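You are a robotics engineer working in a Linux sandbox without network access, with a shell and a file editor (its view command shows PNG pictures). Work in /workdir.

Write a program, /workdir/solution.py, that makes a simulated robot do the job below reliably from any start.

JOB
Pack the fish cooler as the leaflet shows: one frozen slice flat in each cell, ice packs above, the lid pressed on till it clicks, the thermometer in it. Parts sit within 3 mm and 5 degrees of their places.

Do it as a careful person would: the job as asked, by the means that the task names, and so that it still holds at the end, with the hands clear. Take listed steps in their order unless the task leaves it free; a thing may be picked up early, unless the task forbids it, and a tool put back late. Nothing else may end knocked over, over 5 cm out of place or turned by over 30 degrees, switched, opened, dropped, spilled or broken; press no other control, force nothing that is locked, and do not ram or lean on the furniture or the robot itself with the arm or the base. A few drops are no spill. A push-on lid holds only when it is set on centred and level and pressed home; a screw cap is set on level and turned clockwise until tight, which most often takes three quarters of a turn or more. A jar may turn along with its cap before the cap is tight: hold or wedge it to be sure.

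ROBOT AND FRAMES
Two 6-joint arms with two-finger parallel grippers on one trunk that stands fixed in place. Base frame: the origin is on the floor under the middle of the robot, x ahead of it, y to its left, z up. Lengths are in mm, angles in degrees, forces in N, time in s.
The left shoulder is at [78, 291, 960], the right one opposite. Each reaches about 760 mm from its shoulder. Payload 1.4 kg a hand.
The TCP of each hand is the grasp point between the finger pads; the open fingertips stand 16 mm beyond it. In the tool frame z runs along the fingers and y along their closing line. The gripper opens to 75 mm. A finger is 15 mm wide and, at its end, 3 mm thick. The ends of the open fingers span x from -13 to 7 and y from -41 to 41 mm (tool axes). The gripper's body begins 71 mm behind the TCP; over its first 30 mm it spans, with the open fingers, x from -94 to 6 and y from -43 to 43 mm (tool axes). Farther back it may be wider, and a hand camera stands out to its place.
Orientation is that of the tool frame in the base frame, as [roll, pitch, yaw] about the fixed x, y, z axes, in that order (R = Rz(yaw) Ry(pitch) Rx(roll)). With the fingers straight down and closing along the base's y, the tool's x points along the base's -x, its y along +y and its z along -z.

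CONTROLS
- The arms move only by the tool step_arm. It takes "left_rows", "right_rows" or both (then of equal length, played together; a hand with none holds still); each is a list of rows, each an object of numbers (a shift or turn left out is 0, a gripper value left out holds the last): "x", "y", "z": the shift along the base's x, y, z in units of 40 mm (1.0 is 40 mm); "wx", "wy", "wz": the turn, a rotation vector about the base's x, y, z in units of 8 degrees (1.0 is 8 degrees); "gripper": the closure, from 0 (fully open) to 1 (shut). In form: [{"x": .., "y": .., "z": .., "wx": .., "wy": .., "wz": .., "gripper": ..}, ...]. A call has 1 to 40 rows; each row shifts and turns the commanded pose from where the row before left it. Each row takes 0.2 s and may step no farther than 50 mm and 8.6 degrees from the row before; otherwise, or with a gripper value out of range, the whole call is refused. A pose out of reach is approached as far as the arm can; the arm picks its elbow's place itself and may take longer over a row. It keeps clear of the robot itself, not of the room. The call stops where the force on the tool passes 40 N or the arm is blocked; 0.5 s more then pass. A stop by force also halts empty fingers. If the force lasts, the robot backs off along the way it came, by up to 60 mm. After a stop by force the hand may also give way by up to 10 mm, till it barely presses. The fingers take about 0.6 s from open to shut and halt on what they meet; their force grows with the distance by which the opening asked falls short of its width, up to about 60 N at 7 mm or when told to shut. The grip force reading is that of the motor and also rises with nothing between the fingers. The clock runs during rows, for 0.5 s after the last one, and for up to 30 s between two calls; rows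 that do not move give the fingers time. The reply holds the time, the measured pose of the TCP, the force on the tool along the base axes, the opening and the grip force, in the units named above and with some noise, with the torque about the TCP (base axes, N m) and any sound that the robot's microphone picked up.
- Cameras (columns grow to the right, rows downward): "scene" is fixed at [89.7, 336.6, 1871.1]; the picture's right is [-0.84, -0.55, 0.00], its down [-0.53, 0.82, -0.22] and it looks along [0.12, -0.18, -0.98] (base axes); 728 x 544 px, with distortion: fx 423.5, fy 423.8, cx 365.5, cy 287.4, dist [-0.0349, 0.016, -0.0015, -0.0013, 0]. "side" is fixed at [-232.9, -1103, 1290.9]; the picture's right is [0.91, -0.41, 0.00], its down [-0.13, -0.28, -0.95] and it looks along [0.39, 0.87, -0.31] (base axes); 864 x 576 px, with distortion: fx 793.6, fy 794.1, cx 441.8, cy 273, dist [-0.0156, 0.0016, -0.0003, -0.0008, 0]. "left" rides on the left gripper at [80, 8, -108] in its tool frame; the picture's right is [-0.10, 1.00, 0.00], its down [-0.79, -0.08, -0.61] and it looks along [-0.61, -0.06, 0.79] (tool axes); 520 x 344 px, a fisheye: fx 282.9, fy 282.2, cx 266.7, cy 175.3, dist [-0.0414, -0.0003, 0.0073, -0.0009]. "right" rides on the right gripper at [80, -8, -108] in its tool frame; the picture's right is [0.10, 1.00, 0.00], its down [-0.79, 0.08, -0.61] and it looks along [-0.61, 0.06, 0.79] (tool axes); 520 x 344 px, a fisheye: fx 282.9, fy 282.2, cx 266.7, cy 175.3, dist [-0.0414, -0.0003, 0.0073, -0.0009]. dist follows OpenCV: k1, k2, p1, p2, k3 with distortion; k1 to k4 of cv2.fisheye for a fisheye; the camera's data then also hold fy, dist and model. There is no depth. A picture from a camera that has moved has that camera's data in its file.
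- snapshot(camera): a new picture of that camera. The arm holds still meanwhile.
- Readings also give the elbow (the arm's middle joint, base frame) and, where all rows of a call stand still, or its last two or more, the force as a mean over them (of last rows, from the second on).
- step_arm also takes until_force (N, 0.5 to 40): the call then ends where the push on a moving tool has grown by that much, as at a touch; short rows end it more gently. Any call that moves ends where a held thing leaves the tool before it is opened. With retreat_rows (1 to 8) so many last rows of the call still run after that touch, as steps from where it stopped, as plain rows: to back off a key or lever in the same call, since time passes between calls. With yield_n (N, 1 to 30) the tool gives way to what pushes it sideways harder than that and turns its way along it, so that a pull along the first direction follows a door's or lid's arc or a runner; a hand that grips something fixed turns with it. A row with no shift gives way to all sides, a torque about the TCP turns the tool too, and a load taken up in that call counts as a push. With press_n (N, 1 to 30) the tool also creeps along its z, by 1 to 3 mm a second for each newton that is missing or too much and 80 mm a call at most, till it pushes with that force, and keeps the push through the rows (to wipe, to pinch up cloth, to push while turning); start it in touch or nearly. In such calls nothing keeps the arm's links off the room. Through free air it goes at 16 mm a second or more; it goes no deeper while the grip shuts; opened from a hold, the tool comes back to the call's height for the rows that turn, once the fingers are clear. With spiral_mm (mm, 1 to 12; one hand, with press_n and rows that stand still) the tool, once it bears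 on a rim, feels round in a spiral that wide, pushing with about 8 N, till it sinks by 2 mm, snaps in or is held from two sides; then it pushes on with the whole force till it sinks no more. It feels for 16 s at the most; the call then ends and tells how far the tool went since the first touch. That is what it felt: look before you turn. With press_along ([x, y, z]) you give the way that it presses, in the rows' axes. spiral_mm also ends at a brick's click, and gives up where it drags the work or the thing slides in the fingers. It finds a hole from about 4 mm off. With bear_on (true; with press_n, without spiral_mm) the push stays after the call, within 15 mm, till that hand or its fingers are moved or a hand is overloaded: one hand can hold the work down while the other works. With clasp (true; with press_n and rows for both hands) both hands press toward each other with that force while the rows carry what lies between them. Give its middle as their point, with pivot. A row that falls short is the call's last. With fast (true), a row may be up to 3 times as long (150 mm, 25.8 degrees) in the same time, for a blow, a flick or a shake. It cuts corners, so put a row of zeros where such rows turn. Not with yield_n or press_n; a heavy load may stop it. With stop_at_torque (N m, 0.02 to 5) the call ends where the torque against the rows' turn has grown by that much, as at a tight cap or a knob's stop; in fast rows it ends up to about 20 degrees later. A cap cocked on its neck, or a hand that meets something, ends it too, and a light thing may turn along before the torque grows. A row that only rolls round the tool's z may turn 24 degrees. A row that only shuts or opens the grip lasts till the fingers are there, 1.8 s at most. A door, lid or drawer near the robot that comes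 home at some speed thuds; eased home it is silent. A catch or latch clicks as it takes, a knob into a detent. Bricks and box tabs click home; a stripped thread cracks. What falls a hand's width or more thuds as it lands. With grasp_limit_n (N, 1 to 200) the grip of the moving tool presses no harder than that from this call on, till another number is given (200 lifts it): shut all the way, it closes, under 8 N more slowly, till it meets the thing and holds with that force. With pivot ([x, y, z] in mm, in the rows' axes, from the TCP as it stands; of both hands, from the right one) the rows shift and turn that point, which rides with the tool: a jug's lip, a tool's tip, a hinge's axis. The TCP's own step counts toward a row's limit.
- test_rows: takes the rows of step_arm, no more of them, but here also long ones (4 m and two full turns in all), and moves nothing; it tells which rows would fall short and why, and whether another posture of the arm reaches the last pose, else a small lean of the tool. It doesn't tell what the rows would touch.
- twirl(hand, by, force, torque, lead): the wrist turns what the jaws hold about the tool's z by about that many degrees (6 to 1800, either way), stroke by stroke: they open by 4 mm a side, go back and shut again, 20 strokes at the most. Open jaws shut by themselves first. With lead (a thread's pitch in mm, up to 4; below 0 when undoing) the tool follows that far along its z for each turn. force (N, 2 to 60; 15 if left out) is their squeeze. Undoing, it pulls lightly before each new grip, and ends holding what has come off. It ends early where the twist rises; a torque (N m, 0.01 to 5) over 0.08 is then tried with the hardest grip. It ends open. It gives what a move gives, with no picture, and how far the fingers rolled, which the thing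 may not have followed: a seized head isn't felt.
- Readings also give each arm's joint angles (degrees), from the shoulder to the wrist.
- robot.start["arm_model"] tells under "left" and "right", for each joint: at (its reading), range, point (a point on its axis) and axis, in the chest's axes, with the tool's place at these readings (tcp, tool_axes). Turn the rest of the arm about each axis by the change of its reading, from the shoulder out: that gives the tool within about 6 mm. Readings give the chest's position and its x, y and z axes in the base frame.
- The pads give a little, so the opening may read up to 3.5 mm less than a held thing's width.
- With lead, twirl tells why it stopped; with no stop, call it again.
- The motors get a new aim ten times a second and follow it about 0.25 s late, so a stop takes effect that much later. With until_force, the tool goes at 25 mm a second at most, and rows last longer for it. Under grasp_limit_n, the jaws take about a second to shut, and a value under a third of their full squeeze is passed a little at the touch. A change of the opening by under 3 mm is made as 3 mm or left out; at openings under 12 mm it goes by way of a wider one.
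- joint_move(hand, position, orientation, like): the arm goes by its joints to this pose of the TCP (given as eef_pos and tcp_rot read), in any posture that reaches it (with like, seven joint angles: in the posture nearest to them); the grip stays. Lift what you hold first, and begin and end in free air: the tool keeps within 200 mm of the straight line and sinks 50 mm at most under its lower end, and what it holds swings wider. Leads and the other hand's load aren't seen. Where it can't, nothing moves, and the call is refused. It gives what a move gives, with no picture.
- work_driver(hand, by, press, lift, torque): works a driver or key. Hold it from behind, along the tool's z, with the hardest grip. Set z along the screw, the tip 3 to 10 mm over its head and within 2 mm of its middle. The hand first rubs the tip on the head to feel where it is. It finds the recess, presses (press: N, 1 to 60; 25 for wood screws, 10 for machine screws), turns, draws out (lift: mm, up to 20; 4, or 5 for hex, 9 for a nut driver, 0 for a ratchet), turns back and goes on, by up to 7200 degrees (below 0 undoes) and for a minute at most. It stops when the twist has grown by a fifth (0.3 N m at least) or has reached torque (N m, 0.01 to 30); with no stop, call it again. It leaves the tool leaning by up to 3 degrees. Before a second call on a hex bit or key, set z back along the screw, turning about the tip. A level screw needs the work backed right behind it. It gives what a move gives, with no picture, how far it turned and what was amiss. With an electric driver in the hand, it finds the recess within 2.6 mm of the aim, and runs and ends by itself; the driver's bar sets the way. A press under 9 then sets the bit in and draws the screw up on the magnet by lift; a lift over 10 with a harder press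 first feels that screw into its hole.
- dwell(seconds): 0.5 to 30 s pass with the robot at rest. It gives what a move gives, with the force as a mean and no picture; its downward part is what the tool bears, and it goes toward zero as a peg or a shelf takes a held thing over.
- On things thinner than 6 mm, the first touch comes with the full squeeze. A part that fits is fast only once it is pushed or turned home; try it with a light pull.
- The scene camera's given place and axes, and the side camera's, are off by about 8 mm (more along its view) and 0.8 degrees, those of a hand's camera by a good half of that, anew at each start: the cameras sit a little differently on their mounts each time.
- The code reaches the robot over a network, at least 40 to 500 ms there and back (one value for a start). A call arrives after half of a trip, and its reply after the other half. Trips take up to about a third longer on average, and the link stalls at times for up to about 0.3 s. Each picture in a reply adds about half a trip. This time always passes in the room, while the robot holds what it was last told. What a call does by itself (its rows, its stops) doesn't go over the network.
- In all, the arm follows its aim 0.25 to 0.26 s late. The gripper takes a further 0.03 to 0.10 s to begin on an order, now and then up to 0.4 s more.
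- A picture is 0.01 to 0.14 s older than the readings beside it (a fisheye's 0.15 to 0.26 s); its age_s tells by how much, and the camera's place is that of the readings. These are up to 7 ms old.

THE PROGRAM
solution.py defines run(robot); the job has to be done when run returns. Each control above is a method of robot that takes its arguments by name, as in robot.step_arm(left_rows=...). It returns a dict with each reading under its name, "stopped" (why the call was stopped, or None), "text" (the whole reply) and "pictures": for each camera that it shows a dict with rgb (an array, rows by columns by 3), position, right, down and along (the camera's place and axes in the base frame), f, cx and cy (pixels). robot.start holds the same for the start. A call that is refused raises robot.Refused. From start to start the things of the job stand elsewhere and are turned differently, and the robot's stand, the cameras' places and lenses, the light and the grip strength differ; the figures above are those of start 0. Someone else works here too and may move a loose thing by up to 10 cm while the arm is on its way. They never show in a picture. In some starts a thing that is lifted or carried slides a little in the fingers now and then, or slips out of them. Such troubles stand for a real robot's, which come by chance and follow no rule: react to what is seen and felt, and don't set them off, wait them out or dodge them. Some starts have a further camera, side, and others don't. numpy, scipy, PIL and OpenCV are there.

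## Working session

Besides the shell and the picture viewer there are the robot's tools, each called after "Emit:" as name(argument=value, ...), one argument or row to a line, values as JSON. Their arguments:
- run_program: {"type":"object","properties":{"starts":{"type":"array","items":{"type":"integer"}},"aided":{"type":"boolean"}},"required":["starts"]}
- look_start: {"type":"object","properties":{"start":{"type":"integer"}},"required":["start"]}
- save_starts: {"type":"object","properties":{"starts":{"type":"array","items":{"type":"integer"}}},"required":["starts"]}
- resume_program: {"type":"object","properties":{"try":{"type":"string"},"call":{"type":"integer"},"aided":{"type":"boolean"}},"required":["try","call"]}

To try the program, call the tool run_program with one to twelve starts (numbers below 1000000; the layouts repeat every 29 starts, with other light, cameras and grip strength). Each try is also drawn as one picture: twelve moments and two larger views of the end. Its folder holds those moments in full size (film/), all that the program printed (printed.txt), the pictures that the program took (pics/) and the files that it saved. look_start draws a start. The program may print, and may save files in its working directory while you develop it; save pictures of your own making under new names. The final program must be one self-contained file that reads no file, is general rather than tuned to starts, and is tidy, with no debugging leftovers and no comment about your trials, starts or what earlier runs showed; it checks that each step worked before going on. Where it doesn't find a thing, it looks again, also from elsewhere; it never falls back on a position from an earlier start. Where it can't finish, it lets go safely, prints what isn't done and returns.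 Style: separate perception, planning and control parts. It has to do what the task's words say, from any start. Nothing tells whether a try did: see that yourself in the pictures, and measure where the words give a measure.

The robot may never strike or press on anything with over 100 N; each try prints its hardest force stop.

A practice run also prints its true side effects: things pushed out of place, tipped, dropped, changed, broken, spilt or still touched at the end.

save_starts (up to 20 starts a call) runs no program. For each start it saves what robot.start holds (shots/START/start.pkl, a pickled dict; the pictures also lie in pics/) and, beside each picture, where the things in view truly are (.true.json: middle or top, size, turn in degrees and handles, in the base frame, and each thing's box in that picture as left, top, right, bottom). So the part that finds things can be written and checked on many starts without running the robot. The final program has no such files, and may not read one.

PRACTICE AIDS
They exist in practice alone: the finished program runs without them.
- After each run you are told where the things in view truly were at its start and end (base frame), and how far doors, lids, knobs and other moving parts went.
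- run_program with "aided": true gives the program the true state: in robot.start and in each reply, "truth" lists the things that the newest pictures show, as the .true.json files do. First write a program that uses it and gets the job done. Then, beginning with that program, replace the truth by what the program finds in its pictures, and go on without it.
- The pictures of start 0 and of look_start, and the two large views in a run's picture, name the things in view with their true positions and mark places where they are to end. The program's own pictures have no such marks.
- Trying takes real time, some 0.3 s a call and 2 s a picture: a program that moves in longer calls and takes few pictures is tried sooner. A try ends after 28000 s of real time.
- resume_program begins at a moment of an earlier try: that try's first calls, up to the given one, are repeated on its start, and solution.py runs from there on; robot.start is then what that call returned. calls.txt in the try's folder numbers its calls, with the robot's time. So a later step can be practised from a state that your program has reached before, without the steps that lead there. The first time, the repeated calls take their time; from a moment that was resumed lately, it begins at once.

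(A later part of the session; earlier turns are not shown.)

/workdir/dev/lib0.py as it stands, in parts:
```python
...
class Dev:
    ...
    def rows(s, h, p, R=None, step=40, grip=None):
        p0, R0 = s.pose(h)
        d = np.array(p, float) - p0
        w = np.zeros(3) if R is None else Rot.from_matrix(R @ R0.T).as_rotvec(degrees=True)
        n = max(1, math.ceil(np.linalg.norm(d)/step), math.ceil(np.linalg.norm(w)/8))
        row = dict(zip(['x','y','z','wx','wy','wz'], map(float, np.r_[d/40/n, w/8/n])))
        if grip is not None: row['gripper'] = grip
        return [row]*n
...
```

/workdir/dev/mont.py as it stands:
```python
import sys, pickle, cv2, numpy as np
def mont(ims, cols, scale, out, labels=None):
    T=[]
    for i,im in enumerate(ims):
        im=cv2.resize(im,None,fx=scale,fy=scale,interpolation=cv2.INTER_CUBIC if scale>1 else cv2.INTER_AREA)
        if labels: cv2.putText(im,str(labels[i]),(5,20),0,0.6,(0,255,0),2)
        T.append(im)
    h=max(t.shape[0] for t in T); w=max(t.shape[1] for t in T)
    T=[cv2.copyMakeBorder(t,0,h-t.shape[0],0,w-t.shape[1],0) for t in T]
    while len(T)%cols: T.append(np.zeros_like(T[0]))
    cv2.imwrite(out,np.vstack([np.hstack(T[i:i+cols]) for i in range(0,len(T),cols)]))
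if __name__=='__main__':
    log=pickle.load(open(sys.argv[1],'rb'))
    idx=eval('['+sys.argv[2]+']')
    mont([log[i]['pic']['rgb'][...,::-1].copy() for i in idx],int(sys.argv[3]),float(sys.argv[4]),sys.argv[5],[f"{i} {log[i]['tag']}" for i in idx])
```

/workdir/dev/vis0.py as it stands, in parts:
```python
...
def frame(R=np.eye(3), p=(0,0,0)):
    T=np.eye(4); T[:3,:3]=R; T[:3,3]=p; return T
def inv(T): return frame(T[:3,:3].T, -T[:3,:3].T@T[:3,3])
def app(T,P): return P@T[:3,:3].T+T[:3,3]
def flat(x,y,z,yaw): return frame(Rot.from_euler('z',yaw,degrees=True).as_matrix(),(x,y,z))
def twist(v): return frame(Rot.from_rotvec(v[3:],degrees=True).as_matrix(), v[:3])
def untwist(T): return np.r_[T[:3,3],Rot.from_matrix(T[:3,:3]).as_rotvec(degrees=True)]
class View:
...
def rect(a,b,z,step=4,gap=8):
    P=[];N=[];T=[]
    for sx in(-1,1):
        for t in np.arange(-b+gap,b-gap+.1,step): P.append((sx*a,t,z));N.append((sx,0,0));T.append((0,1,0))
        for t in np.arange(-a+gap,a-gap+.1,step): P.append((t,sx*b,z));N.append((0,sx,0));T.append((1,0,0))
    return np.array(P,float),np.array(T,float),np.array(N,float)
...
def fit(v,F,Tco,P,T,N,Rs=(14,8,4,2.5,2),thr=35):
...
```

Emit:
run_program(
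  starts=[0,15,23,25],
  aided=true,
)

```text
start 0: the program ran to its end; ended at 104 s after 70 calls; force stops 0; side effects: none; picture: runs/006_start0/film.png
truly, at the start (base frame, mm): blue cooler base middle [415.0, 180.0, 771.0], turned -90.0 degrees; long divider middle [314.0, 478.0, 756.0], turned -89.0 degrees; cross divider middle [273.0, 523.0, 765.0], turned -89.0 degrees; cross divider middle [233.0, 523.0, 765.0], turned -89.0 degrees; frozen fish slice middle [249.0, -39.0, 753.0], turned -78.0 degrees; frozen fish slice middle [256.0, -130.0, 753.0], turned -92.0 degrees; frozen fish slice middle [256.0, -243.0, 753.0], turned 120.0 degrees; frozen fish slice middle [331.0, -32.0, 753.0], turned -95.0 degrees; frozen fish slice middle [338.0, -124.0, 753.0], turned -81.0 degrees; frozen fish slice middle [346.0, -215.0, 753.0], turned 90.0 degrees; ice pack middle [461.0, -22.0, 754.0], turned -86.0 degrees; ice pack middle [468.0, -114.0, 754.0], turned -86.0 degrees; ice pack middle [475.0, -206.0, 754.0], turned -86.0 degrees; round thermometer middle [255.0, 388.0, 761.0], turned -89.0 degrees; white cooler lid middle [442.0, 480.0, 762.0], turned -89.0 degrees; right fish tray middle [382.0, -121.0, 745.0], turned -86.0 degrees
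truly, at the end (base frame, mm): blue cooler base middle [415.0, 180.0, 771.0], turned -90.0 degrees; long divider middle [314.0, 478.0, 756.0], turned -89.0 degrees; cross divider middle [273.0, 523.0, 765.0], turned -89.0 degrees; cross divider middle [233.0, 523.0, 765.0], turned -89.0 degrees; frozen fish slice middle [249.0, -39.0, 753.0], turned -78.0 degrees; frozen fish slice middle [256.0, -130.0, 753.0], turned -92.0 degrees; frozen fish slice middle [256.0, -243.0, 753.0], turned 120.0 degrees; frozen fish slice middle [331.0, -32.0, 753.0], turned -95.0 degrees; frozen fish slice middle [338.0, -124.0, 753.0], turned -81.0 degrees; frozen fish slice middle [346.0, -215.0, 753.0], turned 90.0 degrees; ice pack middle [461.0, -22.0, 754.0], turned -86.0 degrees; ice pack middle [468.0, -114.0, 754.0], turned -86.0 degrees; ice pack middle [475.0, -206.0, 754.0], turned -86.0 degrees; round thermometer middle [255.0, 388.0, 761.0], turned -89.0 degrees; white cooler lid middle [442.0, 480.0, 762.0], turned -89.0 degrees; left fish tray middle [374.0, 479.0, 752.0], turned -89.0 degrees
2, 179.6, 879.7] [179.9, 9.7, -179.7] F [0.1, -0.2, 0.1] w 40.0 0.1 q [18.1, 26.0, 0.0, 94.7, 50.2, 93.2, 18.1] None {}
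snap 19 left fing40
left t 61.0 [414.2, 179.6, 879.7] [179.9, 9.7, -179.7] F [0.8, -0.4, -0.4] w 55.9 0.1 q [18.1, 26.0, 0.0, 94.7, 50.2, 93.2, 18.1] None {}
snap 20 left fing56
left t 64.5 [276.4, 449.3, 981.0] [-180.0, -0.3, -179.8] F [-2.5, -2.4, -2.1] w 55.9 0.1 q [-29.8, 6.4, 0.0, 97.7, 76.2, 90.2, -29.5] None {}
right t 67.5 [352.6, -67.2, 949.8] [179.7, 9.9, -140.3] F [1.5, 1.7, 1.3] w 75.0 0.1 q [38.5, 23.2, 0.0, 82.6, 64.4, 89.5, -1.3] None {}
snap 21 right cal
right t 70.2 [387.2, 30.5, 899.7] [179.9, 14.9, -149.8] F [1.1, 1.6, 0.9] w 75.0 0.0 q [45.3, 41.4, 0.0, 65.6, 58.5, 93.7, 14.6] None {}
snap 22 right cal
right t 72.5 [413.8, 98.3, 882.4] [-180.0, 24.8, -160.1] F [-2.0, -2.7, 0.3] w 75.0 0.0 q [50.0, 51.7, 0.0, 52.7, 53.8, 102.2, 27.8] None {}
snap 23 right cal
right t 76.0 [415.8, 129.0, 856.1] [-179.6, 20.0, -120.2] F [-3.8, -5.0, -0.4] w 75.0 0.1 q [50.2, 71.5, 0.0, 19.9, 68.7, 87.1, -9.1] None {}
snap 24 right cal
right t 78.0 [415.5, 130.0, 858.6] [-179.5, 20.3, -116.4] F [2.2, 1.8, -2.6] w 75.0 0.1 q [50.2, 72.3, 0.0, 17.8, 70.0, 85.9, -12.6] None {}
snap 25 right cal
right t 81.4 [367.0, 147.1, 895.5] [179.9, 24.5, -175.5] F [-0.1, -1.9, 0.2] w 75.0 0.1 q [58.0, 67.8, 0.0, 18.3, 78.6, 109.4, 50.8] None {}
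snap 26 right cal
right t 85.5 [334.6, -17.4, 897.3] [-179.9, 10.0, -100.1] F [1.3, 0.9, 0.5] w 75.0 0.1 q [47.0, 28.9, 0.0, 86.1, 56.5, 84.7, -32.5] None {}
snap 27 right cal
right t 88.9 [293.7, 77.9, 952.3] [179.7, 10.5, -150.2] F [-0.7, -2.2, -1.2] w 75.0 0.1 q [57.3, 41.2, 0.0, 53.8, 75.5, 94.5, 27.1] None {}
snap 28 right cal
right t 91.2 [293.2, 77.7, 951.9] [179.9, 10.3, -150.1] F [0.3, 0.7, 0.6] w 0.0 44.6 q [57.4, 41.5, 0.0, 53.5, 75.9, 94.6, 27.1] None {}
snap 29 right fing0
right t 93.4 [293.4, 77.7, 951.5] [179.9, 10.2, -150.1] F [0.8, 1.4, -0.3] w 19.9 0.0 q [57.4, 41.5, 0.0, 53.6, 75.8, 94.6, 27.1] None {}
snap 30 right fing20
right t 95.7 [293.4, 77.6, 951.3] [179.9, 10.2, -150.1] F [1.7, 0.4, -0.2] w 40.0 0.0 q [57.4, 41.5, 0.0, 53.6, 75.8, 94.6, 27.1] None {}
snap 31 right fing40
right t 97.9 [293.3, 77.6, 951.2] [179.9, 10.2, -150.1] F [-0.7, -1.6, 0.0] w 55.9 0.1 q [57.4, 41.5, 0.0, 53.6, 75.8, 94.6, 27.1] None {}
snap 32 right fing56
right t 102.5 [251.0, -400.2, 979.8] [-179.5, 0.2, 179.9] F [0.0, 0.0, 0.3] w 55.9 0.0 q [-22.9, -4.0, 0.0, 108.4, 75.1, 90.3, -22.8] None {}
snap 33 scene clear

start 15: the program ran to its end; ended at 86 s after 70 calls; force stops 0; side effects: none; picture: runs/006_start15/film.png
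truly, at the start (base frame, mm): blue cooler base middle [407.0, 136.0, 771.0], turned -87.0 degrees; long divider middle [327.0, 437.0, 756.0], turned -92.0 degrees; cross divider middle [288.0, 483.0, 765.0], turned -92.0 degrees; cross divider middle [248.0, 484.0, 765.0], turned -92.0 degrees; frozen fish slice middle [266.0, -78.0, 753.0], turned -82.0 degrees; frozen fish slice middle [266.0, -170.0, 753.0], turned -96.0 degrees; frozen fish slice middle [266.0, -262.0, 753.0], turned -87.0 degrees; frozen fish slice middle [349.0, -78.0, 753.0], turned -99.0 degrees; frozen fish slice middle [349.0, -170.0, 753.0], turned -85.0 degrees; frozen fish slice middle [349.0, -262.0, 753.0], turned 86.0 degrees; ice pack middle [479.0, -78.0, 754.0], turned -90.0 degrees; ice pack middle [479.0, -170.0, 754.0], turned -90.0 degrees; ice pack middle [479.0, -262.0, 754.0], turned -90.0 degrees; round thermometer middle [264.0, 349.0, 761.0], turned -92.0 degrees; white cooler lid middle [455.0, 433.0, 762.0], turned -92.0 degrees; left fish tray middle [387.0, 435.0, 752.0], turned -92.0 degrees
truly, at the end (base frame, mm): blue cooler base middle [407.0, 136.0, 771.0], turned -87.0 degrees; long divider middle [327.0, 437.0, 756.0], turned -92.0 degrees; cross divider middle [288.0, 483.0, 765.0], turned -92.0 degrees; cross divider middle [248.0, 484.0, 765.0], turned -92.0 degrees; frozen fish slice middle [266.0, -78.0, 753.0], turned -82.0 degrees; frozen fish slice middle [266.0, -170.0, 753.0], turned -96.0 degrees; frozen fish slice middle [266.0, -262.0, 753.0], turned -87.0 degrees; frozen fish slice middle [349.0, -78.0, 753.0], turned -99.0 degrees; frozen fish slice middle [349.0, -170.0, 753.0], turned -85.0 degrees; frozen fish slice middle [349.0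, -262.0, 753.0], turned 86.0 degrees; ice pack middle [479.0, -78.0, 754.0], turned -90.0 degrees; ice pack middle [479.0, -170.0, 754.0], turned -90.0 degrees; ice pack middle [479.0, -262.0, 754.0], turned -90.0 degrees; round thermometer middle [264.0, 349.0, 761.0], turned -92.0 degrees; white cooler lid middle [455.0, 433.0, 762.0], turned -92.0 degrees; left fish tray middle [387.0, 435.0, 752.0], turned -92.0 degrees
7.4] [180.0, 9.7, 179.8] F [0.4, -0.4, 0.1] w 40.0 0.0 q [24.9, 28.4, 0.0, 91.5, 51.2, 94.0, 24.4] None {}
snap 19 left fing40
left t 50.7 [406.7, 131.8, 877.4] [180.0, 9.7, 179.8] F [-0.5, -1.1, -0.1] w 56.0 0.1 q [24.9, 28.4, 0.0, 91.5, 51.2, 94.0, 24.4] None {}
snap 20 left fing56
left t 53.9 [277.0, 451.6, 981.8] [179.9, 0.4, -179.6] F [-1.1, -0.3, -0.9] w 56.0 0.1 q [-30.3, 6.1, 0.0, 97.7, 75.8, 89.9, -29.9] None {}
right t 56.3 [347.4, -112.9, 950.8] [179.4, 10.0, -140.4] F [-2.4, -1.4, -0.5] w 74.9 0.1 q [33.0, 16.1, 0.0, 91.8, 62.2, 88.2, -6.5] None {}
snap 21 right cal
right t 58.4 [378.3, -13.8, 902.0] [-179.9, 15.0, -149.4] F [-2.4, -1.6, -0.3] w 74.9 0.1 q [42.0, 31.9, 0.0, 80.6, 52.8, 93.0, 11.1] None {}
snap 22 right cal
right t 60.2 [407.5, 55.2, 880.4] [-179.8, 24.8, -160.0] F [-1.2, -2.4, 0.6] w 74.9 0.0 q [47.3, 41.1, 0.0, 71.9, 44.8, 101.3, 25.1] None {}
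snap 23 right cal
right t 62.8 [409.6, 86.4, 859.5] [180.0, 20.6, -120.7] F [-6.5, -6.0, -0.4] w 74.9 0.0 q [47.4, 51.8, 0.0, 57.2, 50.8, 85.9, -11.1] None {}
snap 24 right cal
right t 65.0 [406.6, 96.0, 859.7] [-179.8, 19.7, -89.9] F [-2.1, -2.9, -0.5] w 74.9 0.1 q [47.8, 57.9, 0.0, 45.4, 61.8, 77.0, -40.6] None {}
snap 25 right cal
right t 69.0 [355.1, 106.5, 899.5] [179.5, 24.7, -179.7] F [-3.7, -9.1, -2.2] w 74.9 0.2 q [56.7, 47.1, 0.0, 56.4, 61.8, 110.1, 53.8] None {}
snap 26 right cal
right t 72.6 [326.5, -62.7, 896.9] [-179.8, 10.0, -100.2] F [0.4, 2.0, 0.4] w 74.9 0.0 q [43.1, 20.8, 0.0, 98.0, 53.0, 84.2, -36.2] None {}
snap 27 right cal
right t 75.5 [287.3, 33.7, 953.3] [179.7, 10.4, -149.5] F [-0.8, -2.5, -0.8] w 74.9 0.1 q [54.9, 29.8, 0.0, 72.0, 68.6, 94.0, 24.0] None {}
snap 28 right cal
right t 77.3 [288.7, 33.5, 952.2] [179.9, 10.3, -149.8] F [-3.1, -1.9, -1.1] w 0.0 38.7 q [54.7, 30.0, 0.0, 71.9, 68.6, 94.1, 24.2] None {}
snap 29 right fing0
right t 78.9 [287.6, 34.0, 952.3] [179.9, 10.4, -149.7] F [0.7, 0.8, -0.6] w 19.8 0.1 q [54.9, 30.0, 0.0, 71.9, 68.6, 94.2, 24.2] None {}
snap 30 right fing20
right t 80.5 [287.6, 34.0, 952.3] [179.9, 10.4, -149.7] F [-0.4, -0.3, -0.1] w 40.0 0.1 q [54.9, 30.0, 0.0, 71.9, 68.6, 94.2, 24.2] None {}
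snap 31 right fing40
right t 82.2 [287.7, 33.9, 952.4] [179.9, 10.4, -149.7] F [0.0, 0.2, 0.7] w 56.0 0.1 q [54.9, 30.0, 0.0, 71.9, 68.6, 94.2, 24.2] None {}
snap 32 right fing56
right t 85.8 [250.8, -399.7, 976.9] [-179.6, 0.0, 179.7] F [-0.6, -0.2, -0.4] w 56.0 0.1 q [-22.9, -3.8, 0.0, 109.0, 74.7, 90.3, -22.5] None {}
snap 33 scene clear

start 23: the program ran to its end; ended at 70 s after 70 calls; force stops 0; side effects: none; picture: runs/006_start23/film.png
truly, at the start (base frame, mm): blue cooler base middle [408.0, 129.0, 771.0], turned -94.0 degrees; long divider middle [320.0, 429.0, 756.0], turned -88.0 degrees; cross divider middle [279.0, 473.0, 765.0], turned -88.0 degrees; cross divider middle [239.0, 471.0, 765.0], turned -88.0 degrees; frozen fish slice middle [261.0, -97.0, 753.0], turned -82.0 degrees; frozen fish slice middle [254.0, -205.0, 753.0], turned 12.0 degrees; frozen fish slice middle [260.0, -281.0, 753.0], turned -87.0 degrees; frozen fish slice middle [344.0, -97.0, 753.0], turned -99.0 degrees; frozen fish slice middle [343.0, -189.0, 753.0], turned -85.0 degrees; frozen fish slice middle [344.0, -281.0, 753.0], turned 86.0 degrees; ice pack middle [474.0, -98.0, 754.0], turned -90.0 degrees; ice pack middle [474.0, -190.0, 754.0], turned -90.0 degrees; ice pack middle [473.0, -282.0, 754.0], turned -90.0 degrees; round thermometer middle [263.0, 337.0, 761.0], turned -88.0 degrees; white cooler lid middle [448.0, 433.0, 762.0], turned -88.0 degrees; left fish tray middle [380.0, 431.0, 752.0], turned -88.0 degrees
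truly, at the end (base frame, mm): blue cooler base middle [408.0, 129.0, 771.0], turned -94.0 degrees; long divider middle [320.0, 429.0, 756.0], turned -88.0 degrees; cross divider middle [279.0, 473.0, 765.0], turned -88.0 degrees; cross divider middle [239.0, 471.0, 765.0], turned -88.0 degrees; frozen fish slice middle [261.0, -97.0, 753.0], turned -82.0 degrees; frozen fish slice middle [254.0, -205.0, 753.0], turned 12.0 degrees; frozen fish slice middle [260.0, -281.0, 753.0], turned -87.0 degrees; frozen fish slice middle [344.0, -97.0, 753.0], turned -99.0 degrees; frozen fish slice middle [343.0, -189.0, 753.0], turned -85.0 degrees; frozen fish slice middle [344.0, -281.0, 753.0], turned 86.0 degrees; ice pack middle [474.0, -98.0, 754.0], turned -90.0 degrees; ice pack middle [474.0, -190.0, 754.0], turned -90.0 degrees; ice pack middle [473.0, -282.0, 754.0], turned -90.0 degrees; round thermometer middle [263.0, 337.0, 761.0], turned -88.0 degrees; white cooler lid middle [448.0, 433.0, 762.0], turned -88.0 degrees; left fish tray middle [380.0, 431.0, 752.0], turned -88.0 degrees
 126.9, 877.1] [-179.9, 9.6, 180.0] F [-1.7, 0.1, -0.9] w 40.0 0.1 q [25.6, 28.7, 0.0, 91.1, 51.5, 94.0, 25.3] None {}
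snap 19 left fing40
left t 40.6 [405.6, 126.6, 877.0] [180.0, 9.7, 179.9] F [1.0, 0.2, 0.0] w 56.1 0.1 q [25.6, 28.7, 0.0, 91.1, 51.4, 94.2, 25.3] None {}
snap 20 left fing56
left t 43.6 [279.7, 448.5, 980.9] [179.9, 0.5, -179.7] F [-0.3, -1.4, -0.6] w 56.1 0.1 q [-29.5, 6.2, 0.0, 97.7, 75.6, 89.8, -29.2] None {}
right t 45.8 [346.5, -121.6, 949.6] [179.4, 9.7, -140.0] F [-1.6, -1.7, -1.0] w 75.0 0.1 q [32.0, 15.2, 0.0, 93.3, 62.0, 88.1, -7.9] None {}
snap 21 right cal
right t 47.3 [378.2, -21.4, 901.8] [179.8, 15.0, -149.8] F [-2.8, -2.2, -0.6] w 75.0 0.1 q [41.1, 30.7, 0.0, 82.5, 52.1, 92.6, 10.6] None {}
snap 22 right cal
right t 48.6 [409.7, 47.7, 879.5] [-179.9, 25.1, -160.4] F [-5.7, -6.2, 0.0] w 75.0 0.0 q [46.5, 39.9, 0.0, 74.3, 43.2, 101.2, 24.7] None {}
snap 23 right cal
right t 50.7 [409.7, 81.1, 861.3] [-179.7, 20.1, -120.1] F [-2.4, -3.1, -0.6] w 75.0 0.1 q [47.2, 51.1, 0.0, 57.9, 51.3, 86.0, -12.0] None {}
snap 24 right cal
right t 52.5 [407.4, 88.9, 859.6] [-179.9, 20.0, -89.8] F [-1.5, -2.9, -0.2] w 75.0 0.2 q [47.1, 55.9, 0.0, 49.2, 59.9, 76.6, -41.2] None {}
snap 25 right cal
right t 55.8 [357.7, 98.8, 900.5] [179.6, 24.8, -179.8] F [-1.4, -2.8, 0.4] w 75.0 0.0 q [56.0, 45.4, 0.0, 59.2, 60.4, 110.0, 53.1] None {}
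snap 26 right cal
right t 58.9 [328.8, -68.8, 897.6] [-179.8, 10.0, -100.2] F [2.3, 3.2, 0.9] w 75.0 0.1 q [42.2, 20.3, 0.0, 98.5, 53.1, 84.1, -37.1] None {}
snap 27 right cal
right t 61.3 [287.3, 26.6, 952.7] [179.6, 10.2, -149.8] F [-1.5, -1.8, -1.6] w 75.0 0.0 q [54.2, 28.5, 0.0, 74.1, 67.9, 93.8, 23.7] None {}
snap 28 right cal
right t 62.6 [288.1, 27.5, 952.9] [179.8, 10.4, -150.0] F [1.0, 0.5, 0.3] w 0.0 41.5 q [54.3, 28.6, 0.0, 73.9, 67.9, 94.1, 24.0] None {}
snap 29 right fing0
right t 63.8 [287.2, 26.6, 953.0] [-180.0, 9.9, -149.9] F [3.6, 4.4, 2.1] w 20.0 0.0 q [54.4, 28.8, 0.0, 73.5, 68.6, 94.1, 23.9] None {}
snap 30 right fing20
right t 64.9 [287.4, 26.5, 952.7] [-179.9, 9.9, -149.9] F [-0.6, 0.7, 0.5] w 40.0 0.1 q [54.3, 28.9, 0.0, 73.5, 68.6, 94.1, 23.9] None {}
snap 31 right fing40
right t 66.4 [287.4, 26.5, 952.6] [-179.9, 9.9, -149.9] F [0.3, -0.1, 0.0] w 56.1 0.1 q [54.3, 28.9, 0.0, 73.5, 68.6, 94.1, 23.9] None {}
snap 32 right fing56
right t 69.5 [250.1, -398.9, 977.4] [-180.0, 0.1, 179.8] F [-0.5, 1.6, -1.2] w 56.1 0.0 q [-22.9, -4.0, 0.0, 108.9, 75.0, 90.0, -22.8] None {}
snap 33 scene clear

start 25: the program ran to its end; ended at 73 s after 70 calls; force stops 0; side effects: none; picture: runs/006_start25/film.png
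truly, at the start (base frame, mm): blue cooler base middle [435.0, 126.0, 771.0], turned -87.0 degrees; long divider middle [332.0, 430.0, 756.0], turned -90.0 degrees; cross divider middle [292.0, 475.0, 765.0], turned -90.0 degrees; cross divider middle [252.0, 475.0, 765.0], turned -90.0 degrees; frozen fish slice middle [257.0, -90.0, 753.0], turned -82.0 degrees; frozen fish slice middle [257.0, -182.0, 753.0], turned -96.0 degrees; frozen fish slice middle [242.0, -267.0, 753.0], turned -177.0 degrees; frozen fish slice middle [340.0, -90.0, 753.0], turned -99.0 degrees; frozen fish slice middle [340.0, -182.0, 753.0], turned -85.0 degrees; frozen fish slice middle [338.0, -249.0, 753.0], turned -91.0 degrees; ice pack middle [471.0, -90.0, 754.0], turned -90.0 degrees; ice pack middle [471.0, -182.0, 754.0], turned -90.0 degrees; ice pack middle [471.0, -274.0, 754.0], turned -90.0 degrees; round thermometer middle [272.0, 340.0, 761.0], turned -90.0 degrees; white cooler lid middle [460.0, 430.0, 762.0], turned -90.0 degrees; right fish tray middle [384.0, -182.0, 745.0], turned -90.0 degrees
truly, at the end (base frame, mm): blue cooler base middle [435.0, 126.0, 771.0], turned -87.0 degrees; long divider middle [332.0, 430.0, 756.0], turned -90.0 degrees; cross divider middle [292.0, 475.0, 765.0], turned -90.0 degrees; cross divider middle [252.0, 475.0, 765.0], turned -90.0 degrees; frozen fish slice middle [257.0, -90.0, 753.0], turned -82.0 degrees; frozen fish slice middle [257.0, -182.0, 753.0], turned -96.0 degrees; frozen fish slice middle [242.0, -267.0, 753.0], turned -177.0 degrees; frozen fish slice middle [340.0, -90.0, 753.0], turned -99.0 degrees; frozen fish slice middle [340.0, -182.0, 753.0], turned -85.0 degrees; frozen fish slice middle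 [338.0, -249.0, 753.0], turned -91.0 degrees; ice pack middle [471.0, -90.0, 754.0], turned -90.0 degrees; ice pack middle [471.0, -182.0, 754.0], turned -90.0 degrees; ice pack middle [471.0, -274.0, 754.0], turned -90.0 degrees; round thermometer middle [272.0, 340.0, 761.0], turned -90.0 degrees; white cooler lid middle [460.0, 430.0, 762.0], turned -90.0 degrees; left fish tray middle [392.0, 430.0, 752.0], turned -90.0 degrees
80.0] [179.9, 9.5, 179.9] F [-2.8, 0.7, 0.3] w 39.9 0.1 q [24.4, 34.5, 0.0, 81.4, 55.4, 94.0, 24.0] None {}
snap 19 left fing40
left t 42.4 [433.4, 123.6, 880.0] [-180.0, 9.6, 179.9] F [1.1, -0.2, 0.6] w 56.0 0.2 q [24.4, 34.5, 0.0, 81.4, 55.3, 94.0, 24.0] None {}
snap 20 left fing56
left t 45.5 [281.3, 449.7, 978.8] [179.5, 0.2, -179.7] F [-1.6, -2.0, -0.4] w 56.0 0.1 q [-29.3, 6.7, 0.0, 97.7, 75.2, 90.3, -29.0] None {}
right t 47.8 [372.9, -123.1, 949.2] [179.8, 9.8, -140.0] F [-4.3, -1.7, -1.7] w 74.9 0.0 q [29.8, 20.0, 0.0, 87.1, 63.3, 88.1, -10.1] None {}
snap 21 right cal
right t 49.5 [406.3, -27.3, 901.7] [-180.0, 15.2, -149.6] F [-2.7, -1.8, 0.3] w 74.9 0.1 q [38.2, 34.7, 0.0, 76.3, 53.9, 92.0, 7.5] None {}
snap 22 right cal
right t 51.1 [434.3, 47.2, 882.2] [180.0, 24.9, -160.0] F [-1.5, -2.6, 0.1] w 74.9 0.0 q [44.2, 44.0, 0.0, 66.6, 46.4, 99.9, 22.2] None {}
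snap 23 right cal
right t 53.3 [437.5, 76.7, 859.2] [-179.8, 20.4, -120.8] F [-3.8, -2.6, 0.2] w 74.9 0.1 q [44.5, 56.4, 0.0, 48.7, 55.1, 85.1, -13.8] None {}
snap 24 right cal
right t 55.2 [435.4, 85.6, 858.4] [-179.8, 19.7, -89.8] F [0.5, 0.4, -0.7] w 74.9 0.1 q [44.7, 64.5, 0.0, 32.9, 68.4, 76.2, -43.7] None {}
snap 25 right cal
right t 58.7 [385.3, 98.0, 903.6] [179.2, 25.2, -179.6] F [0.9, 0.4, 0.4] w 74.9 0.0 q [53.4, 49.3, 0.0, 51.9, 62.3, 109.4, 49.9] None {}
snap 26 right cal
right t 62.0 [352.8, -73.9, 895.5] [-179.5, 9.7, -100.2] F [-2.2, -1.9, -1.5] w 74.9 0.2 q [39.4, 23.7, 0.0, 94.2, 54.4, 84.1, -40.0] None {}
snap 27 right cal
right t 64.7 [315.6, 25.9, 951.6] [179.9, 10.2, -149.8] F [-4.0, -5.8, -1.9] w 74.9 0.0 q [51.2, 32.7, 0.0, 67.8, 69.8, 93.6, 20.7] None {}
snap 28 right cal
right t 66.2 [315.6, 25.6, 950.3] [-180.0, 10.1, -149.9] F [-2.8, -3.5, -0.7] w 0.0 35.8 q [51.2, 32.7, 0.0, 68.1, 69.6, 93.6, 20.7] None {}
snap 29 right fing0
right t 67.5 [315.4, 25.2, 950.7] [-180.0, 10.1, -149.9] F [-1.6, -1.8, -0.2] w 19.9 0.1 q [51.1, 32.7, 0.0, 68.1, 69.8, 93.6, 20.7] None {}
snap 30 right fing20
right t 68.7 [315.6, 25.3, 950.8] [-180.0, 10.1, -149.9] F [-0.3, -0.4, -0.5] w 39.9 0.1 q [51.1, 32.7, 0.0, 68.0, 69.7, 93.6, 20.7] None {}
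snap 31 right fing40
right t 69.9 [315.6, 25.4, 950.8] [-180.0, 10.1, -149.9] F [-0.8, -0.9, -1.0] w 56.0 0.0 q [51.1, 32.7, 0.0, 68.0, 69.8, 93.6, 20.7] None {}
snap 32 right fing56
right t 73.2 [249.4, -397.7, 980.3] [179.8, 0.2, -180.0] F [-1.2, 1.1, -0.6] w 56.0 0.0 q [-22.8, -4.3, 0.0, 108.6, 75.5, 89.8, -22.9] None {}
snap 33 scene clear
```

```bash
ls /workdir/runs
```

```text
003_start7
004_start0
005_start0
006_start0
006_start15
006_start23
006_start25
```

```bash
cd /workdir/dev; cat > t2.py <<'E'
from vis0 import *
from mont import mont
import sys
np.set_printoptions(precision=1,suppress=True,linewidth=200)
out={}
for s in (0,15,23,25):
    log=pickle.load(open(f'../runs/006_start{s}/log.pkl','rb'))
    st=pickle.load(open(f'../runs/006_start{s}/start.pkl','rb'))
    b=[t for t in st['truth'] if 'base' in t['name']][0]
    B=flat(b['centre'][0],b['centre'][1],740,b['yaw']); ims=[]; rows=[]
    E={'left':np.eye(4),'right':np.eye(4)}
    for i,e in enumerate(log):
        if e['tag']!='cal': continue
        h=e['cam']; v=View(e['pic']); F=v.rgb[...,2]-v.rgb[...,0]
        G=frame(Rot.from_euler('xyz',e['read'][h+'_tcp_rot'],degrees=True).as_matrix(),e['read'][h+'_eef_pos'])
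        GC=inv(G)@v.T
        P,T,N=rect(120,81,62)
        best=None
        for E0 in (E[h],np.eye(4)):
          for Rs in ((20,14,8,4,2.5,2),(35,25,14,8,4,2.5,2)):
            Tco,r,q,n,ok=fit(v,F,inv(G@E0@GC)@B,P,T,N,Rs=Rs)
            sc=(abs(r)<.5).sum()
            if best is None or sc>best[0]: best=(sc,Tco,r)
        sc,Tco,r=best
        Gt=B@inv(Tco)@inv(GC); D=inv(G)@Gt
        if sc>80: E[h]=D
        q=np.array(e['read'][h+'_joint angles'])
        if s in(0,23): print(s,h[0],i,sc,np.median(abs(r)).round(2),'tool',untwist(D),'base',Gt[:3,3]-G[:3,3],Rot.from_matrix(Gt[:3,:3]@G[:3,:3].T).as_rotvec(degrees=True),'q',q[[0,1,3,4,5,6]])
        rows.append(dict(i=i,h=h,sc=sc,G=G,GC=GC,Tco=Tco,q=q,B=B))
    out[s]=dict(rows=rows,model=st['arm_model'])
pickle.dump(out,open('cal.pkl','wb'))
E
python3 t2.py
```

```text
0 l 0 160 0.12 tool [ 6.9  6.8  2.8 -2.3  1.6  5.4] base [-6.8  6.8 -2.9] [ 2.4  1.6 -5.4] q [19.7 18.8 93.4 67.2 90.3 19.8]
0 l 1 137 0.11 tool [ 7.2  6.4  3.1 -2.2  2.3  5.6] base [-6.6  6.4 -4.2] [ 3.1  2.3 -5.2] q [17.9 26.4 94.  50.6 92.4 17.5]
0 l 2 103 0.14 tool [ 9.   5.9  5.1 -1.5  2.1  5.6] base [-6.8  5.9 -7.8] [ 3.2  2.2 -4.8] q [  9.   25.  107.6  28.1  93.3   8.6]
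0 l 3 112 0.06 tool [ 3.7  8.9  3.6 -2.7  2.3  5.1] base [-3.6  8.9 -3.6] [ 2.8  2.3 -5. ] q [22.6 47.9 68.1 63.1 90.3 22.5]
0 l 4 112 0.05 tool [ 6.6 10.2  8.  -3.2  2.1  6.1] base [ -2.7  10.2 -10. ] [ 5.3  2.2 -4.2] q [ 32.9  26.7  91.1  41.8 102.9  30.6]
0 l 5 117 0.11 tool [ 5.6  7.5  2.7 -1.4  2.8  5.3] base [ 0.6  9.4 -2.7] [ 3.   1.2 -5.3] q [ 27.   35.9  86.2  57.3  89.8 -13. ]
0 l 6 99 0.05 tool [9.5 9.2 2.7 0.9 2.8 5. ] base [ 8.2 10.4 -2.6] [ 2.7  1.2 -5. ] q [ 30.7  37.4  85.1  57.6  90.1 -53.9]
0 l 7 97 0.08 tool [8.  6.8 4.7 1.2 2.9 4.6] base [ 6.3  6.5 -7.2] [ 2.9 -0.2 -4.8] q [ 25.3  25.3  91.1  53.7  73.  -58.3]
0 l 8 142 0.13 tool [ 6.3  5.1  2.  -2.3  2.   5.3] base [-6.2  5.2 -2.1] [ 2.4  2.  -5.3] q [16.9 33.6 78.5 67.7 90.3 16.3]
0 l 9 124 0.09 tool [ 8.6  6.4  2.  -2.9  1.2  5.4] base [-10.6  -1.6  -1.9] [ 1.2  2.9 -5.4] q [ 5.7 31.4 95.1 54.  90.1 50.8]
0 l 10 104 0.06 tool [10.1  8.3  2.9 -3.1 -0.2  5.3] base [-9.9 -8.5 -2.9] [ 0.7  3.1 -5.3] q [  2.9  25.8 103.2  51.2  90.3  82.9]
0 l 11 83 0.06 tool [ 8.1  8.7  1.7 -2.9  0.2  6. ] base [-10.1  -4.6  -4.4] [ 1.   4.7 -4.7] q [  5.4  18.5 100.5  57.5 109.3  80.1]
0 l 12 174 0.12 tool [ 7.6  1.5  0.3 -1.1  2.2  5.3] base [-7.6  1.5 -0.4] [ 1.2  2.2 -5.3] q [-4.9 19.2 88.3 71.9 89.6 -4.9]
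0 l 13 110 0.09 tool [ 4.2 -3.2  5.3 -0.1  1.3  4.8] base [-5.3 -0.6 -5.2] [ 0.6  1.  -4.9] q [-11.7   2.1 109.1  69.3  90.  -41.7]
0 l 14 134 0.06 tool [ 8.2  7.2  5.3 -1.7  2.   5.5] base [-5.2  8.2 -7.2] [ 3.3  1.5 -4.9] q [ 17.2 -10.7 124.9  51.3  91.9   6.8]
0 l 15 170 0.05 tool [ 3.1  9.8  5.3 -3.6  1.   5.2] base [-3.   9.8 -5.3] [ 3.6  1.  -5.1] q [39.8 25.7 84.5 69.2 90.7 39.7]
0 l 16 137 0.12 tool [ 7.   7.2  3.2 -2.3  2.2  5.5] base [-6.3  7.2 -4.3] [ 3.2  2.3 -5. ] q [18.1 26.  94.3 50.4 93.2 18.1]
0 r 21 136 0.05 tool [ 5.7 -3.8 -8.8  0.4  0.4 -1.6] base [-3.1 -7.5  7.7] [-0.7 -0.2  1.6] q [38.5 23.2 82.6 64.4 89.5 -1.3]
0 r 22 133 0.06 tool [ 3.6 -4.2 -5.5  0.9  0.4 -1.7] base [-2.1 -6.1  4.4] [-1.3 -0.3  1.4] q [45.3 41.4 65.6 58.5 93.7 14.6]
0 r 23 154 0.05 tool [ 4.  -4.4 -2.6  1.  -0.3 -2.1] base [-3.  -5.8  0.6] [-1.6 -0.9  1.5] q [ 50.   51.7  52.7  53.8 102.2  27.8]
0 r 24 128 0.08 tool [ 7.9 -4.3 -3.6  0.6  1.2 -1.7] base [-0.7 -9.6  0.7] [-1.6 -0.4  1.4] q [50.2 71.5 19.9 68.7 87.1 -9.1]
0 r 25 133 0.06 tool [ 8.5 -3.6 -3.5  0.6  1.2 -1.7] base [-0.9 -9.8  0.3] [-1.6 -0.5  1.4] q [ 50.2  72.3  17.8  70.   85.9 -12.6]
0 r 26 139 0.1 tool [ 4.  -6.2 -0.1  0.7 -1.2 -2.2] base [-3.2 -6.4 -1.6] [-1.5 -1.3  1.7] q [ 58.   67.8  18.3  78.6 109.4  50.8]
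0 r 27 101 0.11 tool [ 6.2 -0.8 -7.7 -0.   1.3 -1.7] base [-0.5 -7.5  6.5] [-1.3 -0.   1.7] q [ 47.   28.9  86.1  56.5  84.7 -32.5]
0 r 28 159 0.07 tool [ 3.8 -3.7 -2.9  1.2 -0.4 -1.8] base [-1.9 -5.3  2.1] [-1.1 -1.1  1.5] q [57.3 41.2 53.8 75.5 94.5 27.1]
23 l 0 141 0.09 tool [ 5.6 -6.6 -4.2  0.4 -3.7 -0.1] base [-5.6 -6.6  4.2] [-0.4 -3.7  0.1] q [27.3 22.8 88.5 68.7 89.9 27.4]
23 l 1 115 0.04 tool [ 4.1 -7.7 -7.   0.3 -3.1 -0.1] base [-5.3 -7.7  6.2] [-0.3 -3.1  0. ] q [25.3 28.5 90.2 52.2 94.1 25. ]
23 l 2 62 0.04 tool [ 2.5 -5.1 -8.3 -0.  -3.  -0.1] base [-5.1 -5.1  7. ] [-0.  -3.   0.1] q [ 16.9  25.9 106.2  29.3  95.8  16.2]
23 l 3 90 0.05 tool [ 3.3 -6.3 -3.6  0.2 -3.1 -0.2] base [-3.4 -6.3  3.5] [-0.2 -3.1  0.2] q [28.6 52.2 60.2 67.2 90.5 28.4]
23 l 4 93 0.04 tool [ 4.  -9.2 -8.2  0.4 -2.8 -0.6] base [-7.  -9.2  5.8] [-0.7 -2.8  0.4] q [ 38.7  32.8  81.5  46.1 104.7  36. ]
23 l 5 122 0.1 tool [ 1.3 -9.4 -3.8 -1.8 -3.3 -0.2] base [-7.1 -6.3  3.8] [-0.7 -3.6  0.2] q [33.7 39.4 80.5 59.4 90.2 -6.2]
23 l 6 92 0.07 tool [-1.7 -4.1 -5.5 -2.9 -0.9 -0.3] base [-3.9 -2.   5.5] [-0.6 -3.   0.3] q [ 36.7  42.2  76.7  61.1  90.  -47.9]
23 l 7 89 0.05 tool [-2.3 -5.3 -5.5 -3.1 -0.5  0.9] base [-5.2 -0.7  6. ] [-0.3 -3.3  0.2] q [ 32.3  29.   86.3  53.1  74.3 -51.7]
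23 l 8 129 0.12 tool [ 5.1 -6.7 -4.7  0.4 -3.5  0.2] base [-5.1 -6.7  4.6] [-0.4 -3.5 -0.2] q [23.7 36.  74.5 69.  90.1 23.5]
23 l 9 116 0.07 tool [ 5.4 -4.1 -5.5  2.2 -2.6  0.2] base [-0.9 -6.8  5.5] [ 0.3 -3.4 -0.2] q [13.2 31.9 94.4 54.4 90.1 58.3]
23 l 10 97 0.05 tool [ 5.6 -2.7 -7.9  3.  -0.8  0.1] base [ 1.7 -6.1  7.9] [ 0.3 -3.1 -0.1] q [ 11.1  25.6 103.4  51.   90.3  91.1]
23 l 11 74 0.04 tool [ 3.9 -2.7 -8.9  2.8 -0.6 -1.2] base [ 0.9 -7.2  7.1] [-0.2 -3.1  0.2] q [ 13.7  19.9  98.3  61.4 109.5  89. ]
23 l 12 179 0.08 tool [ 5.6 -2.7 -6.6 -0.7 -3.6  0.1] base [-5.7 -2.7  6.5] [ 0.7 -3.6 -0. ] q [ 3.4 17.4 90.7 71.2 89.9  3.4]
23 l 13 82 0.05 tool [ 34.4 -33.5 -15.1 -11.8  -8.7  -3.4] base [-46.5 -11.8  15.5] [  5.9 -13.4   3.4] q [ -1.6   0.  111.6  68.8  89.8 -31.6]
23 l 14 113 0.04 tool [ 3.9 -8.3 -8.2 -0.2 -3.4 -0.2] base [-7.2 -7.1  7.1] [-0.5 -3.3  0.3] q [ 28.7  -8.3 122.7  51.6  94.2  18. ]
23 l 15 138 0.07 tool [  6.1 -10.1  -4.    1.1  -3.1  -0.2] base [ -6.1 -10.2   3.9] [-1.1 -3.1  0.1] q [45.8 34.1 71.1 75.1 90.8 45.9]
23 l 16 120 0.07 tool [ 5.  -7.6 -6.9  0.4 -3.3 -0.1] base [-6.  -7.6  6. ] [-0.4 -3.3  0.1] q [25.5 29.1 90.6 51.9 94.  25.3]
23 r 21 89 0.06 tool [ 0.3  3.2 -4.7  1.2 -0.2  2.2] base [-2.9  1.7  4.6] [-0.5 -0.6 -2.3] q [32.  15.2 93.3 62.  88.1 -7.9]
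23 r 22 89 0.06 tool [ 1.5  2.4 -1.7  0.2 -1.   2.1] base [-2.8  1.2  1.2] [ 0.8 -0.7 -2.1] q [41.1 30.7 82.5 52.1 92.6 10.6]
23 r 23 45 0.04 tool [ 4.3  4.3 -2.3  0.7 -2.2  1.8] base [-6.1  2.4  0.3] [ 0.9 -2.  -1.9] q [ 46.5  39.9  74.3  43.2 101.2  24.7]
23 r 24 43 0.06 tool [ 2.8  5.4 -0.7  1.8 -0.7  1.7] base [-6.1  0.2 -0.3] [ 0.  -1.3 -2.2] q [ 47.2  51.1  57.9  51.3  86.  -12. ]
23 r 25 44 0.04 tool [ 0.8  5.1 -0.8  1.2  1.   1.8] base [-5.1 -1.   0.5] [-1.  -0.5 -2.1] q [ 47.1  55.9  49.2  59.9  76.6 -41.2]
23 r 26 124 0.05 tool [ 1.4  2.5 -0.7 -0.8 -1.4  2.2] base [-1.5  2.4  0.1] [ 1.7 -1.3 -1.7] q [ 56.   45.4  59.2  60.4 110.   53.1]
23 r 27 36 0.05 tool [ 4.2  3.7  3.   0.2 -2.2  2.1] base [-4.3 -2.9 -3.7] [ 2.2 -0.2 -2.1] q [ 42.2  20.3  98.5  53.1  84.1 -37.1]
23 r 28 94 0.08 tool [ 5.2  8.6 -3.   2.1 -2.2  2.2] base [-9.2  4.5  2.1] [-0.3 -2.7 -2.6] q [54.2 28.5 74.1 67.9 93.8 23.7]
```

```bash
cd /workdir/dev; cat > t3.py <<'E'
from vis0 import *
from scipy.optimize import least_squares
np.set_printoptions(precision=1,suppress=True,linewidth=200)
D=pickle.load(open('cal.pkl','rb'))
J=[0,1,3,4,5,6]
def fk(m,q):
    T=frame(p=(0,0,960)); pts=[];axs=[]
    for j,a in zip(J,q):
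        ax=np.array(m['axis'][j]); ax/=np.linalg.norm(ax); p=np.array(m['point'][j])
        pts.append(app(T,p)); axs.append(T[:3,:3]@ax)
        R=Rot.from_rotvec(ax*(a-m['at'][j]),degrees=True).as_matrix()
        T=T@frame(R,p-R@p)
    return T@frame(Rot.from_matrix(np.array(m['tool_axes']).T).as_matrix(),m['tcp']),np.array(pts),np.array(axs)
for s,d in D.items():
  for h in ('left','right'):
    m=d['model'][h]
    rows=[r for r in d['rows'] if r['h']==h and r['sc']>88 and not (r['i']==13)]
    if len(rows)<4: continue
    e=np.array([untwist(inv(fk(m,r['q'][J])[0])@r['G']) for r in rows])
    def tau(q):
        G,P,A=fk(m,q)
        pts=[(P[1]+P[2])/2,(P[2]+P[3])/2,P[3],P[4],P[5]*.7+G[:3,3]*.3]; ms=[1.3,1.0,.4,.4,.7]
        t=np.zeros(6)
        for j in range(6):
            for k in range(5):
                if k+1>=j: t[j]+=A[j]@np.cross((pts[k]-P[j])/1000,[0,0,-9.8*ms[k]])
        return t
    for mode in (0,1):
        def res(x,raw=False):
            out=[]
            for r in rows:
                q=r['q'][J]; dq=x[:6].copy()
                if mode: dq[1:5]+=x[16:20]*tau(q)[1:5]
                G=r['G']@inv(fk(m,q)[0])@fk(m,q+dq)[0]
                B=r['B']@flat(*x[12:16])
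                C=G@r['GC']@twist(x[6:12]); Cm=B@inv(r['Tco'])
                # error expressed at the tcp
                Ga=C@inv(r['GC']); Gb=Cm@inv(r['GC'])
                out.append(np.r_[Gb[:3,3]-Ga[:3,3],Rot.from_matrix(Gb[:3,:3]@Ga[:3,:3].T).as_rotvec(degrees=True)])
            out=np.array(out)
            if raw: return out
            return np.r_[(out/[.7,.7,.7,.25,.25,.25]).ravel(),x/np.r_[[3]*6,[4]*3,[.5]*3,[.5,.5,.5,.3],[.3,.3,.5,.5]]]
        x=least_squares(res,np.zeros(20),loss='soft_l1').x
        o=res(x,True)
        print(s,h,len(rows),mode,'dq',x[:6],'cam',x[6:12],'B',x[12:16],'k',np.round(x[16:]*10,1),'rms',np.round(np.sqrt((o**2).mean(0)),2).tolist())
    print('   fk err',abs(e).max(0))
    if s==0 and h=='left': print(o)
E
python3 t3.py
```

```text
0 left 15 0 dq [ 1.   0.   0.4  2.   1.1 -5.2] cam [ 0.6 -6.5 -1.9  0.3  0.4  0.4] B [ -0.4 -10.6   0.   -1. ] k [0. 0. 0. 0.] rms [0.73, 0.96, 1.14, 0.35, 0.32, 0.15]
0 left 15 1 dq [ 1.  -0.9 -0.6  2.   1.1 -5.3] cam [ 0.7 -7.  -1.1  0.3  0.4  0.4] B [ -0.4 -11.4  -0.   -1.1] k [ 0.8  2.3  4.2 -2.6] rms [0.7, 0.86, 1.04, 0.34, 0.26, 0.15]
   fk err [0.5 0.5 0.4 0.1 0.1 0.1]
[[-0.7 -0.3 -0.5 -0.  -0.4 -0.1]
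 [-0.2 -0.6  0.6 -0.   0.1 -0.2]
 [ 0.   0.5 -0.9 -0.4 -0.3 -0.3]
 [ 2.3  1.2  0.   0.2  0.1  0.3]
 [ 0.8  0.2 -1.6  0.4  0.2  0. ]
 [-0.2 -1.1 -0.4  0.3 -0.3  0. ]
 [ 0.5  1.8 -0.1  0.4  0.2  0.3]
 [ 0.  -0.1  0.2  0.6  0.2 -0.1]
 [ 0.1 -1.5  0.6  0.1 -0.3 -0. ]
 [-0.   0.2  1.1 -0.2  0.2 -0. ]
 [-0.4 -0.9  1.1 -0.3  0.3  0. ]
 [ 0.5 -1.   1.7 -0.3 -0.4  0.1]
 [-0.2  0.5 -1.4 -0.2 -0.2 -0.1]
 [ 0.2 -0.1 -2.1  0.7 -0.5  0.1]
 [ 0.1  0.2  0.5 -0.   0.  -0.1]]
0 right 8 0 dq [ 0.   0.8 -1.4  1.6  1.7 -1.8] cam [-0.3 -1.9 -4.9 -0.5  0.9  0.4] B [ 0.   0.1 -0.1  0.4] k [0. 0. 0. 0.] rms [0.69, 0.47, 1.84, 0.21, 0.15, 0.11]
0 right 8 1 dq [ 0.  -0.8 -0.2  1.5  1.7 -1.7] cam [-0.6 -1.  -5.  -0.4  1.   0.4] B [ 0.   0.  -0.   0.3] k [ 1.2 -1.5 -3.4  0.4] rms [0.56, 0.42, 1.22, 0.14, 0.17, 0.1]
   fk err [0.7 0.5 0.6 0.1 0.1 0.1]
15 left 14 0 dq [-0.9 -0.2 -0.3 -4.1 -0.1  4.5] cam [ 0.2 -3.4 -5.6 -0.3  0.1 -0. ] B [ 0.4 20.5 -0.1  0.2] k [0. 0. 0. 0.] rms [0.52, 0.52, 1.25, 0.3, 0.27, 0.17]
15 left 14 1 dq [-0.7 -2.5 -0.1 -4.3 -0.1  4.6] cam [-0.  -3.9 -4.1 -0.2  0.2  0. ] B [ 0.4 18.1 -0.   0.1] k [1.6 1.3 1.9 0.1] rms [0.52, 0.69, 0.79, 0.24, 0.26, 0.17]
   fk err [0.4 0.3 0.5 0.  0.1 0.1]
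15 right 6 0 dq [-0.4  1.6 -3.2  4.3  2.   0.1] cam [-0.7  0.2 -1.9 -0.6  0.4  0.3] B [-0.1  0.  -0.  -0.3] k [0. 0. 0. 0.] rms [0.48, 0.21, 0.83, 0.28, 0.17, 0.14]
15 right 6 1 dq [-0.4  0.6 -2.2  4.   2.1  0.1] cam [-0.8  0.9 -1.7 -0.4  0.4  0.4] B [-0.1 -0.  -0.  -0.3] k [ 0.8 -1.   0.3 -0.1] rms [0.45, 0.15, 0.74, 0.25, 0.2, 0.14]
   fk err [0.5 0.8 0.3 0.1 0.  0.1]
23 left 14 0 dq [ 0.5 -0.5  0.3 -2.7  1.1 -0. ] cam [-3.5 -0.5 -6.1 -0.1 -0.   0.1] B [ 0.1 10.1 -0.  -0.5] k [0. 0. 0. 0.] rms [0.58, 0.66, 1.26, 0.24, 0.26, 0.15]
23 left 14 1 dq [ 0.7 -2.8  0.2 -2.9  1.1  0.1] cam [-3.5 -1.  -4.6 -0.   0.   0.1] B [ 0.1  7.9 -0.  -0.6] k [1.8 1.6 3.6 0.5] rms [0.56, 0.74, 0.64, 0.21, 0.26, 0.15]
   fk err [0.5 0.4 0.5 0.1 0.1 0.1]
23 right 4 0 dq [ 0.3  0.6 -0.9  0.4  1.2  2.1] cam [ 1.7 -1.5 -3.4 -0.5  0.1  0.1] B [-0.1  0.1 -0.   0.3] k [0. 0. 0. 0.] rms [3.32, 1.4, 1.08, 0.8, 0.85, 0.29]
23 right 4 1 dq [ 0.7 -2.  -0.1  0.1  1.8  2.6] cam [ 0.1 -0.2 -0.4 -0.2  0.4  0.4] B [-0.1  0.1 -0.   0.1] k [1.9 0.2 0.  0. ] rms [3.37, 1.38, 0.51, 0.75, 0.83, 0.26]
   fk err [0.3 0.3 0.3 0.1 0.1 0.1]
25 left 12 0 dq [ 0.2 -0.9  1.2 -2.3  1.2  3.2] cam [-2.  -2.4 -1.2 -0.3 -0.  -0. ] B [ 0.2  5.3  0.  -0.3] k [0. 0. 0. 0.] rms [0.31, 0.8, 1.16, 0.29, 0.26, 0.16]
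25 left 12 1 dq [ 0.3 -3.4  1.1 -2.5  1.1  3.3] cam [-2.1 -3.  -0.  -0.4  0.1  0. ] B [ 0.2  3.   0.  -0.4] k [1.8 1.8 0.9 1.2] rms [0.31, 0.97, 0.52, 0.29, 0.21, 0.16]
   fk err [0.6 0.6 0.4 0.1 0.1 0.1]
```

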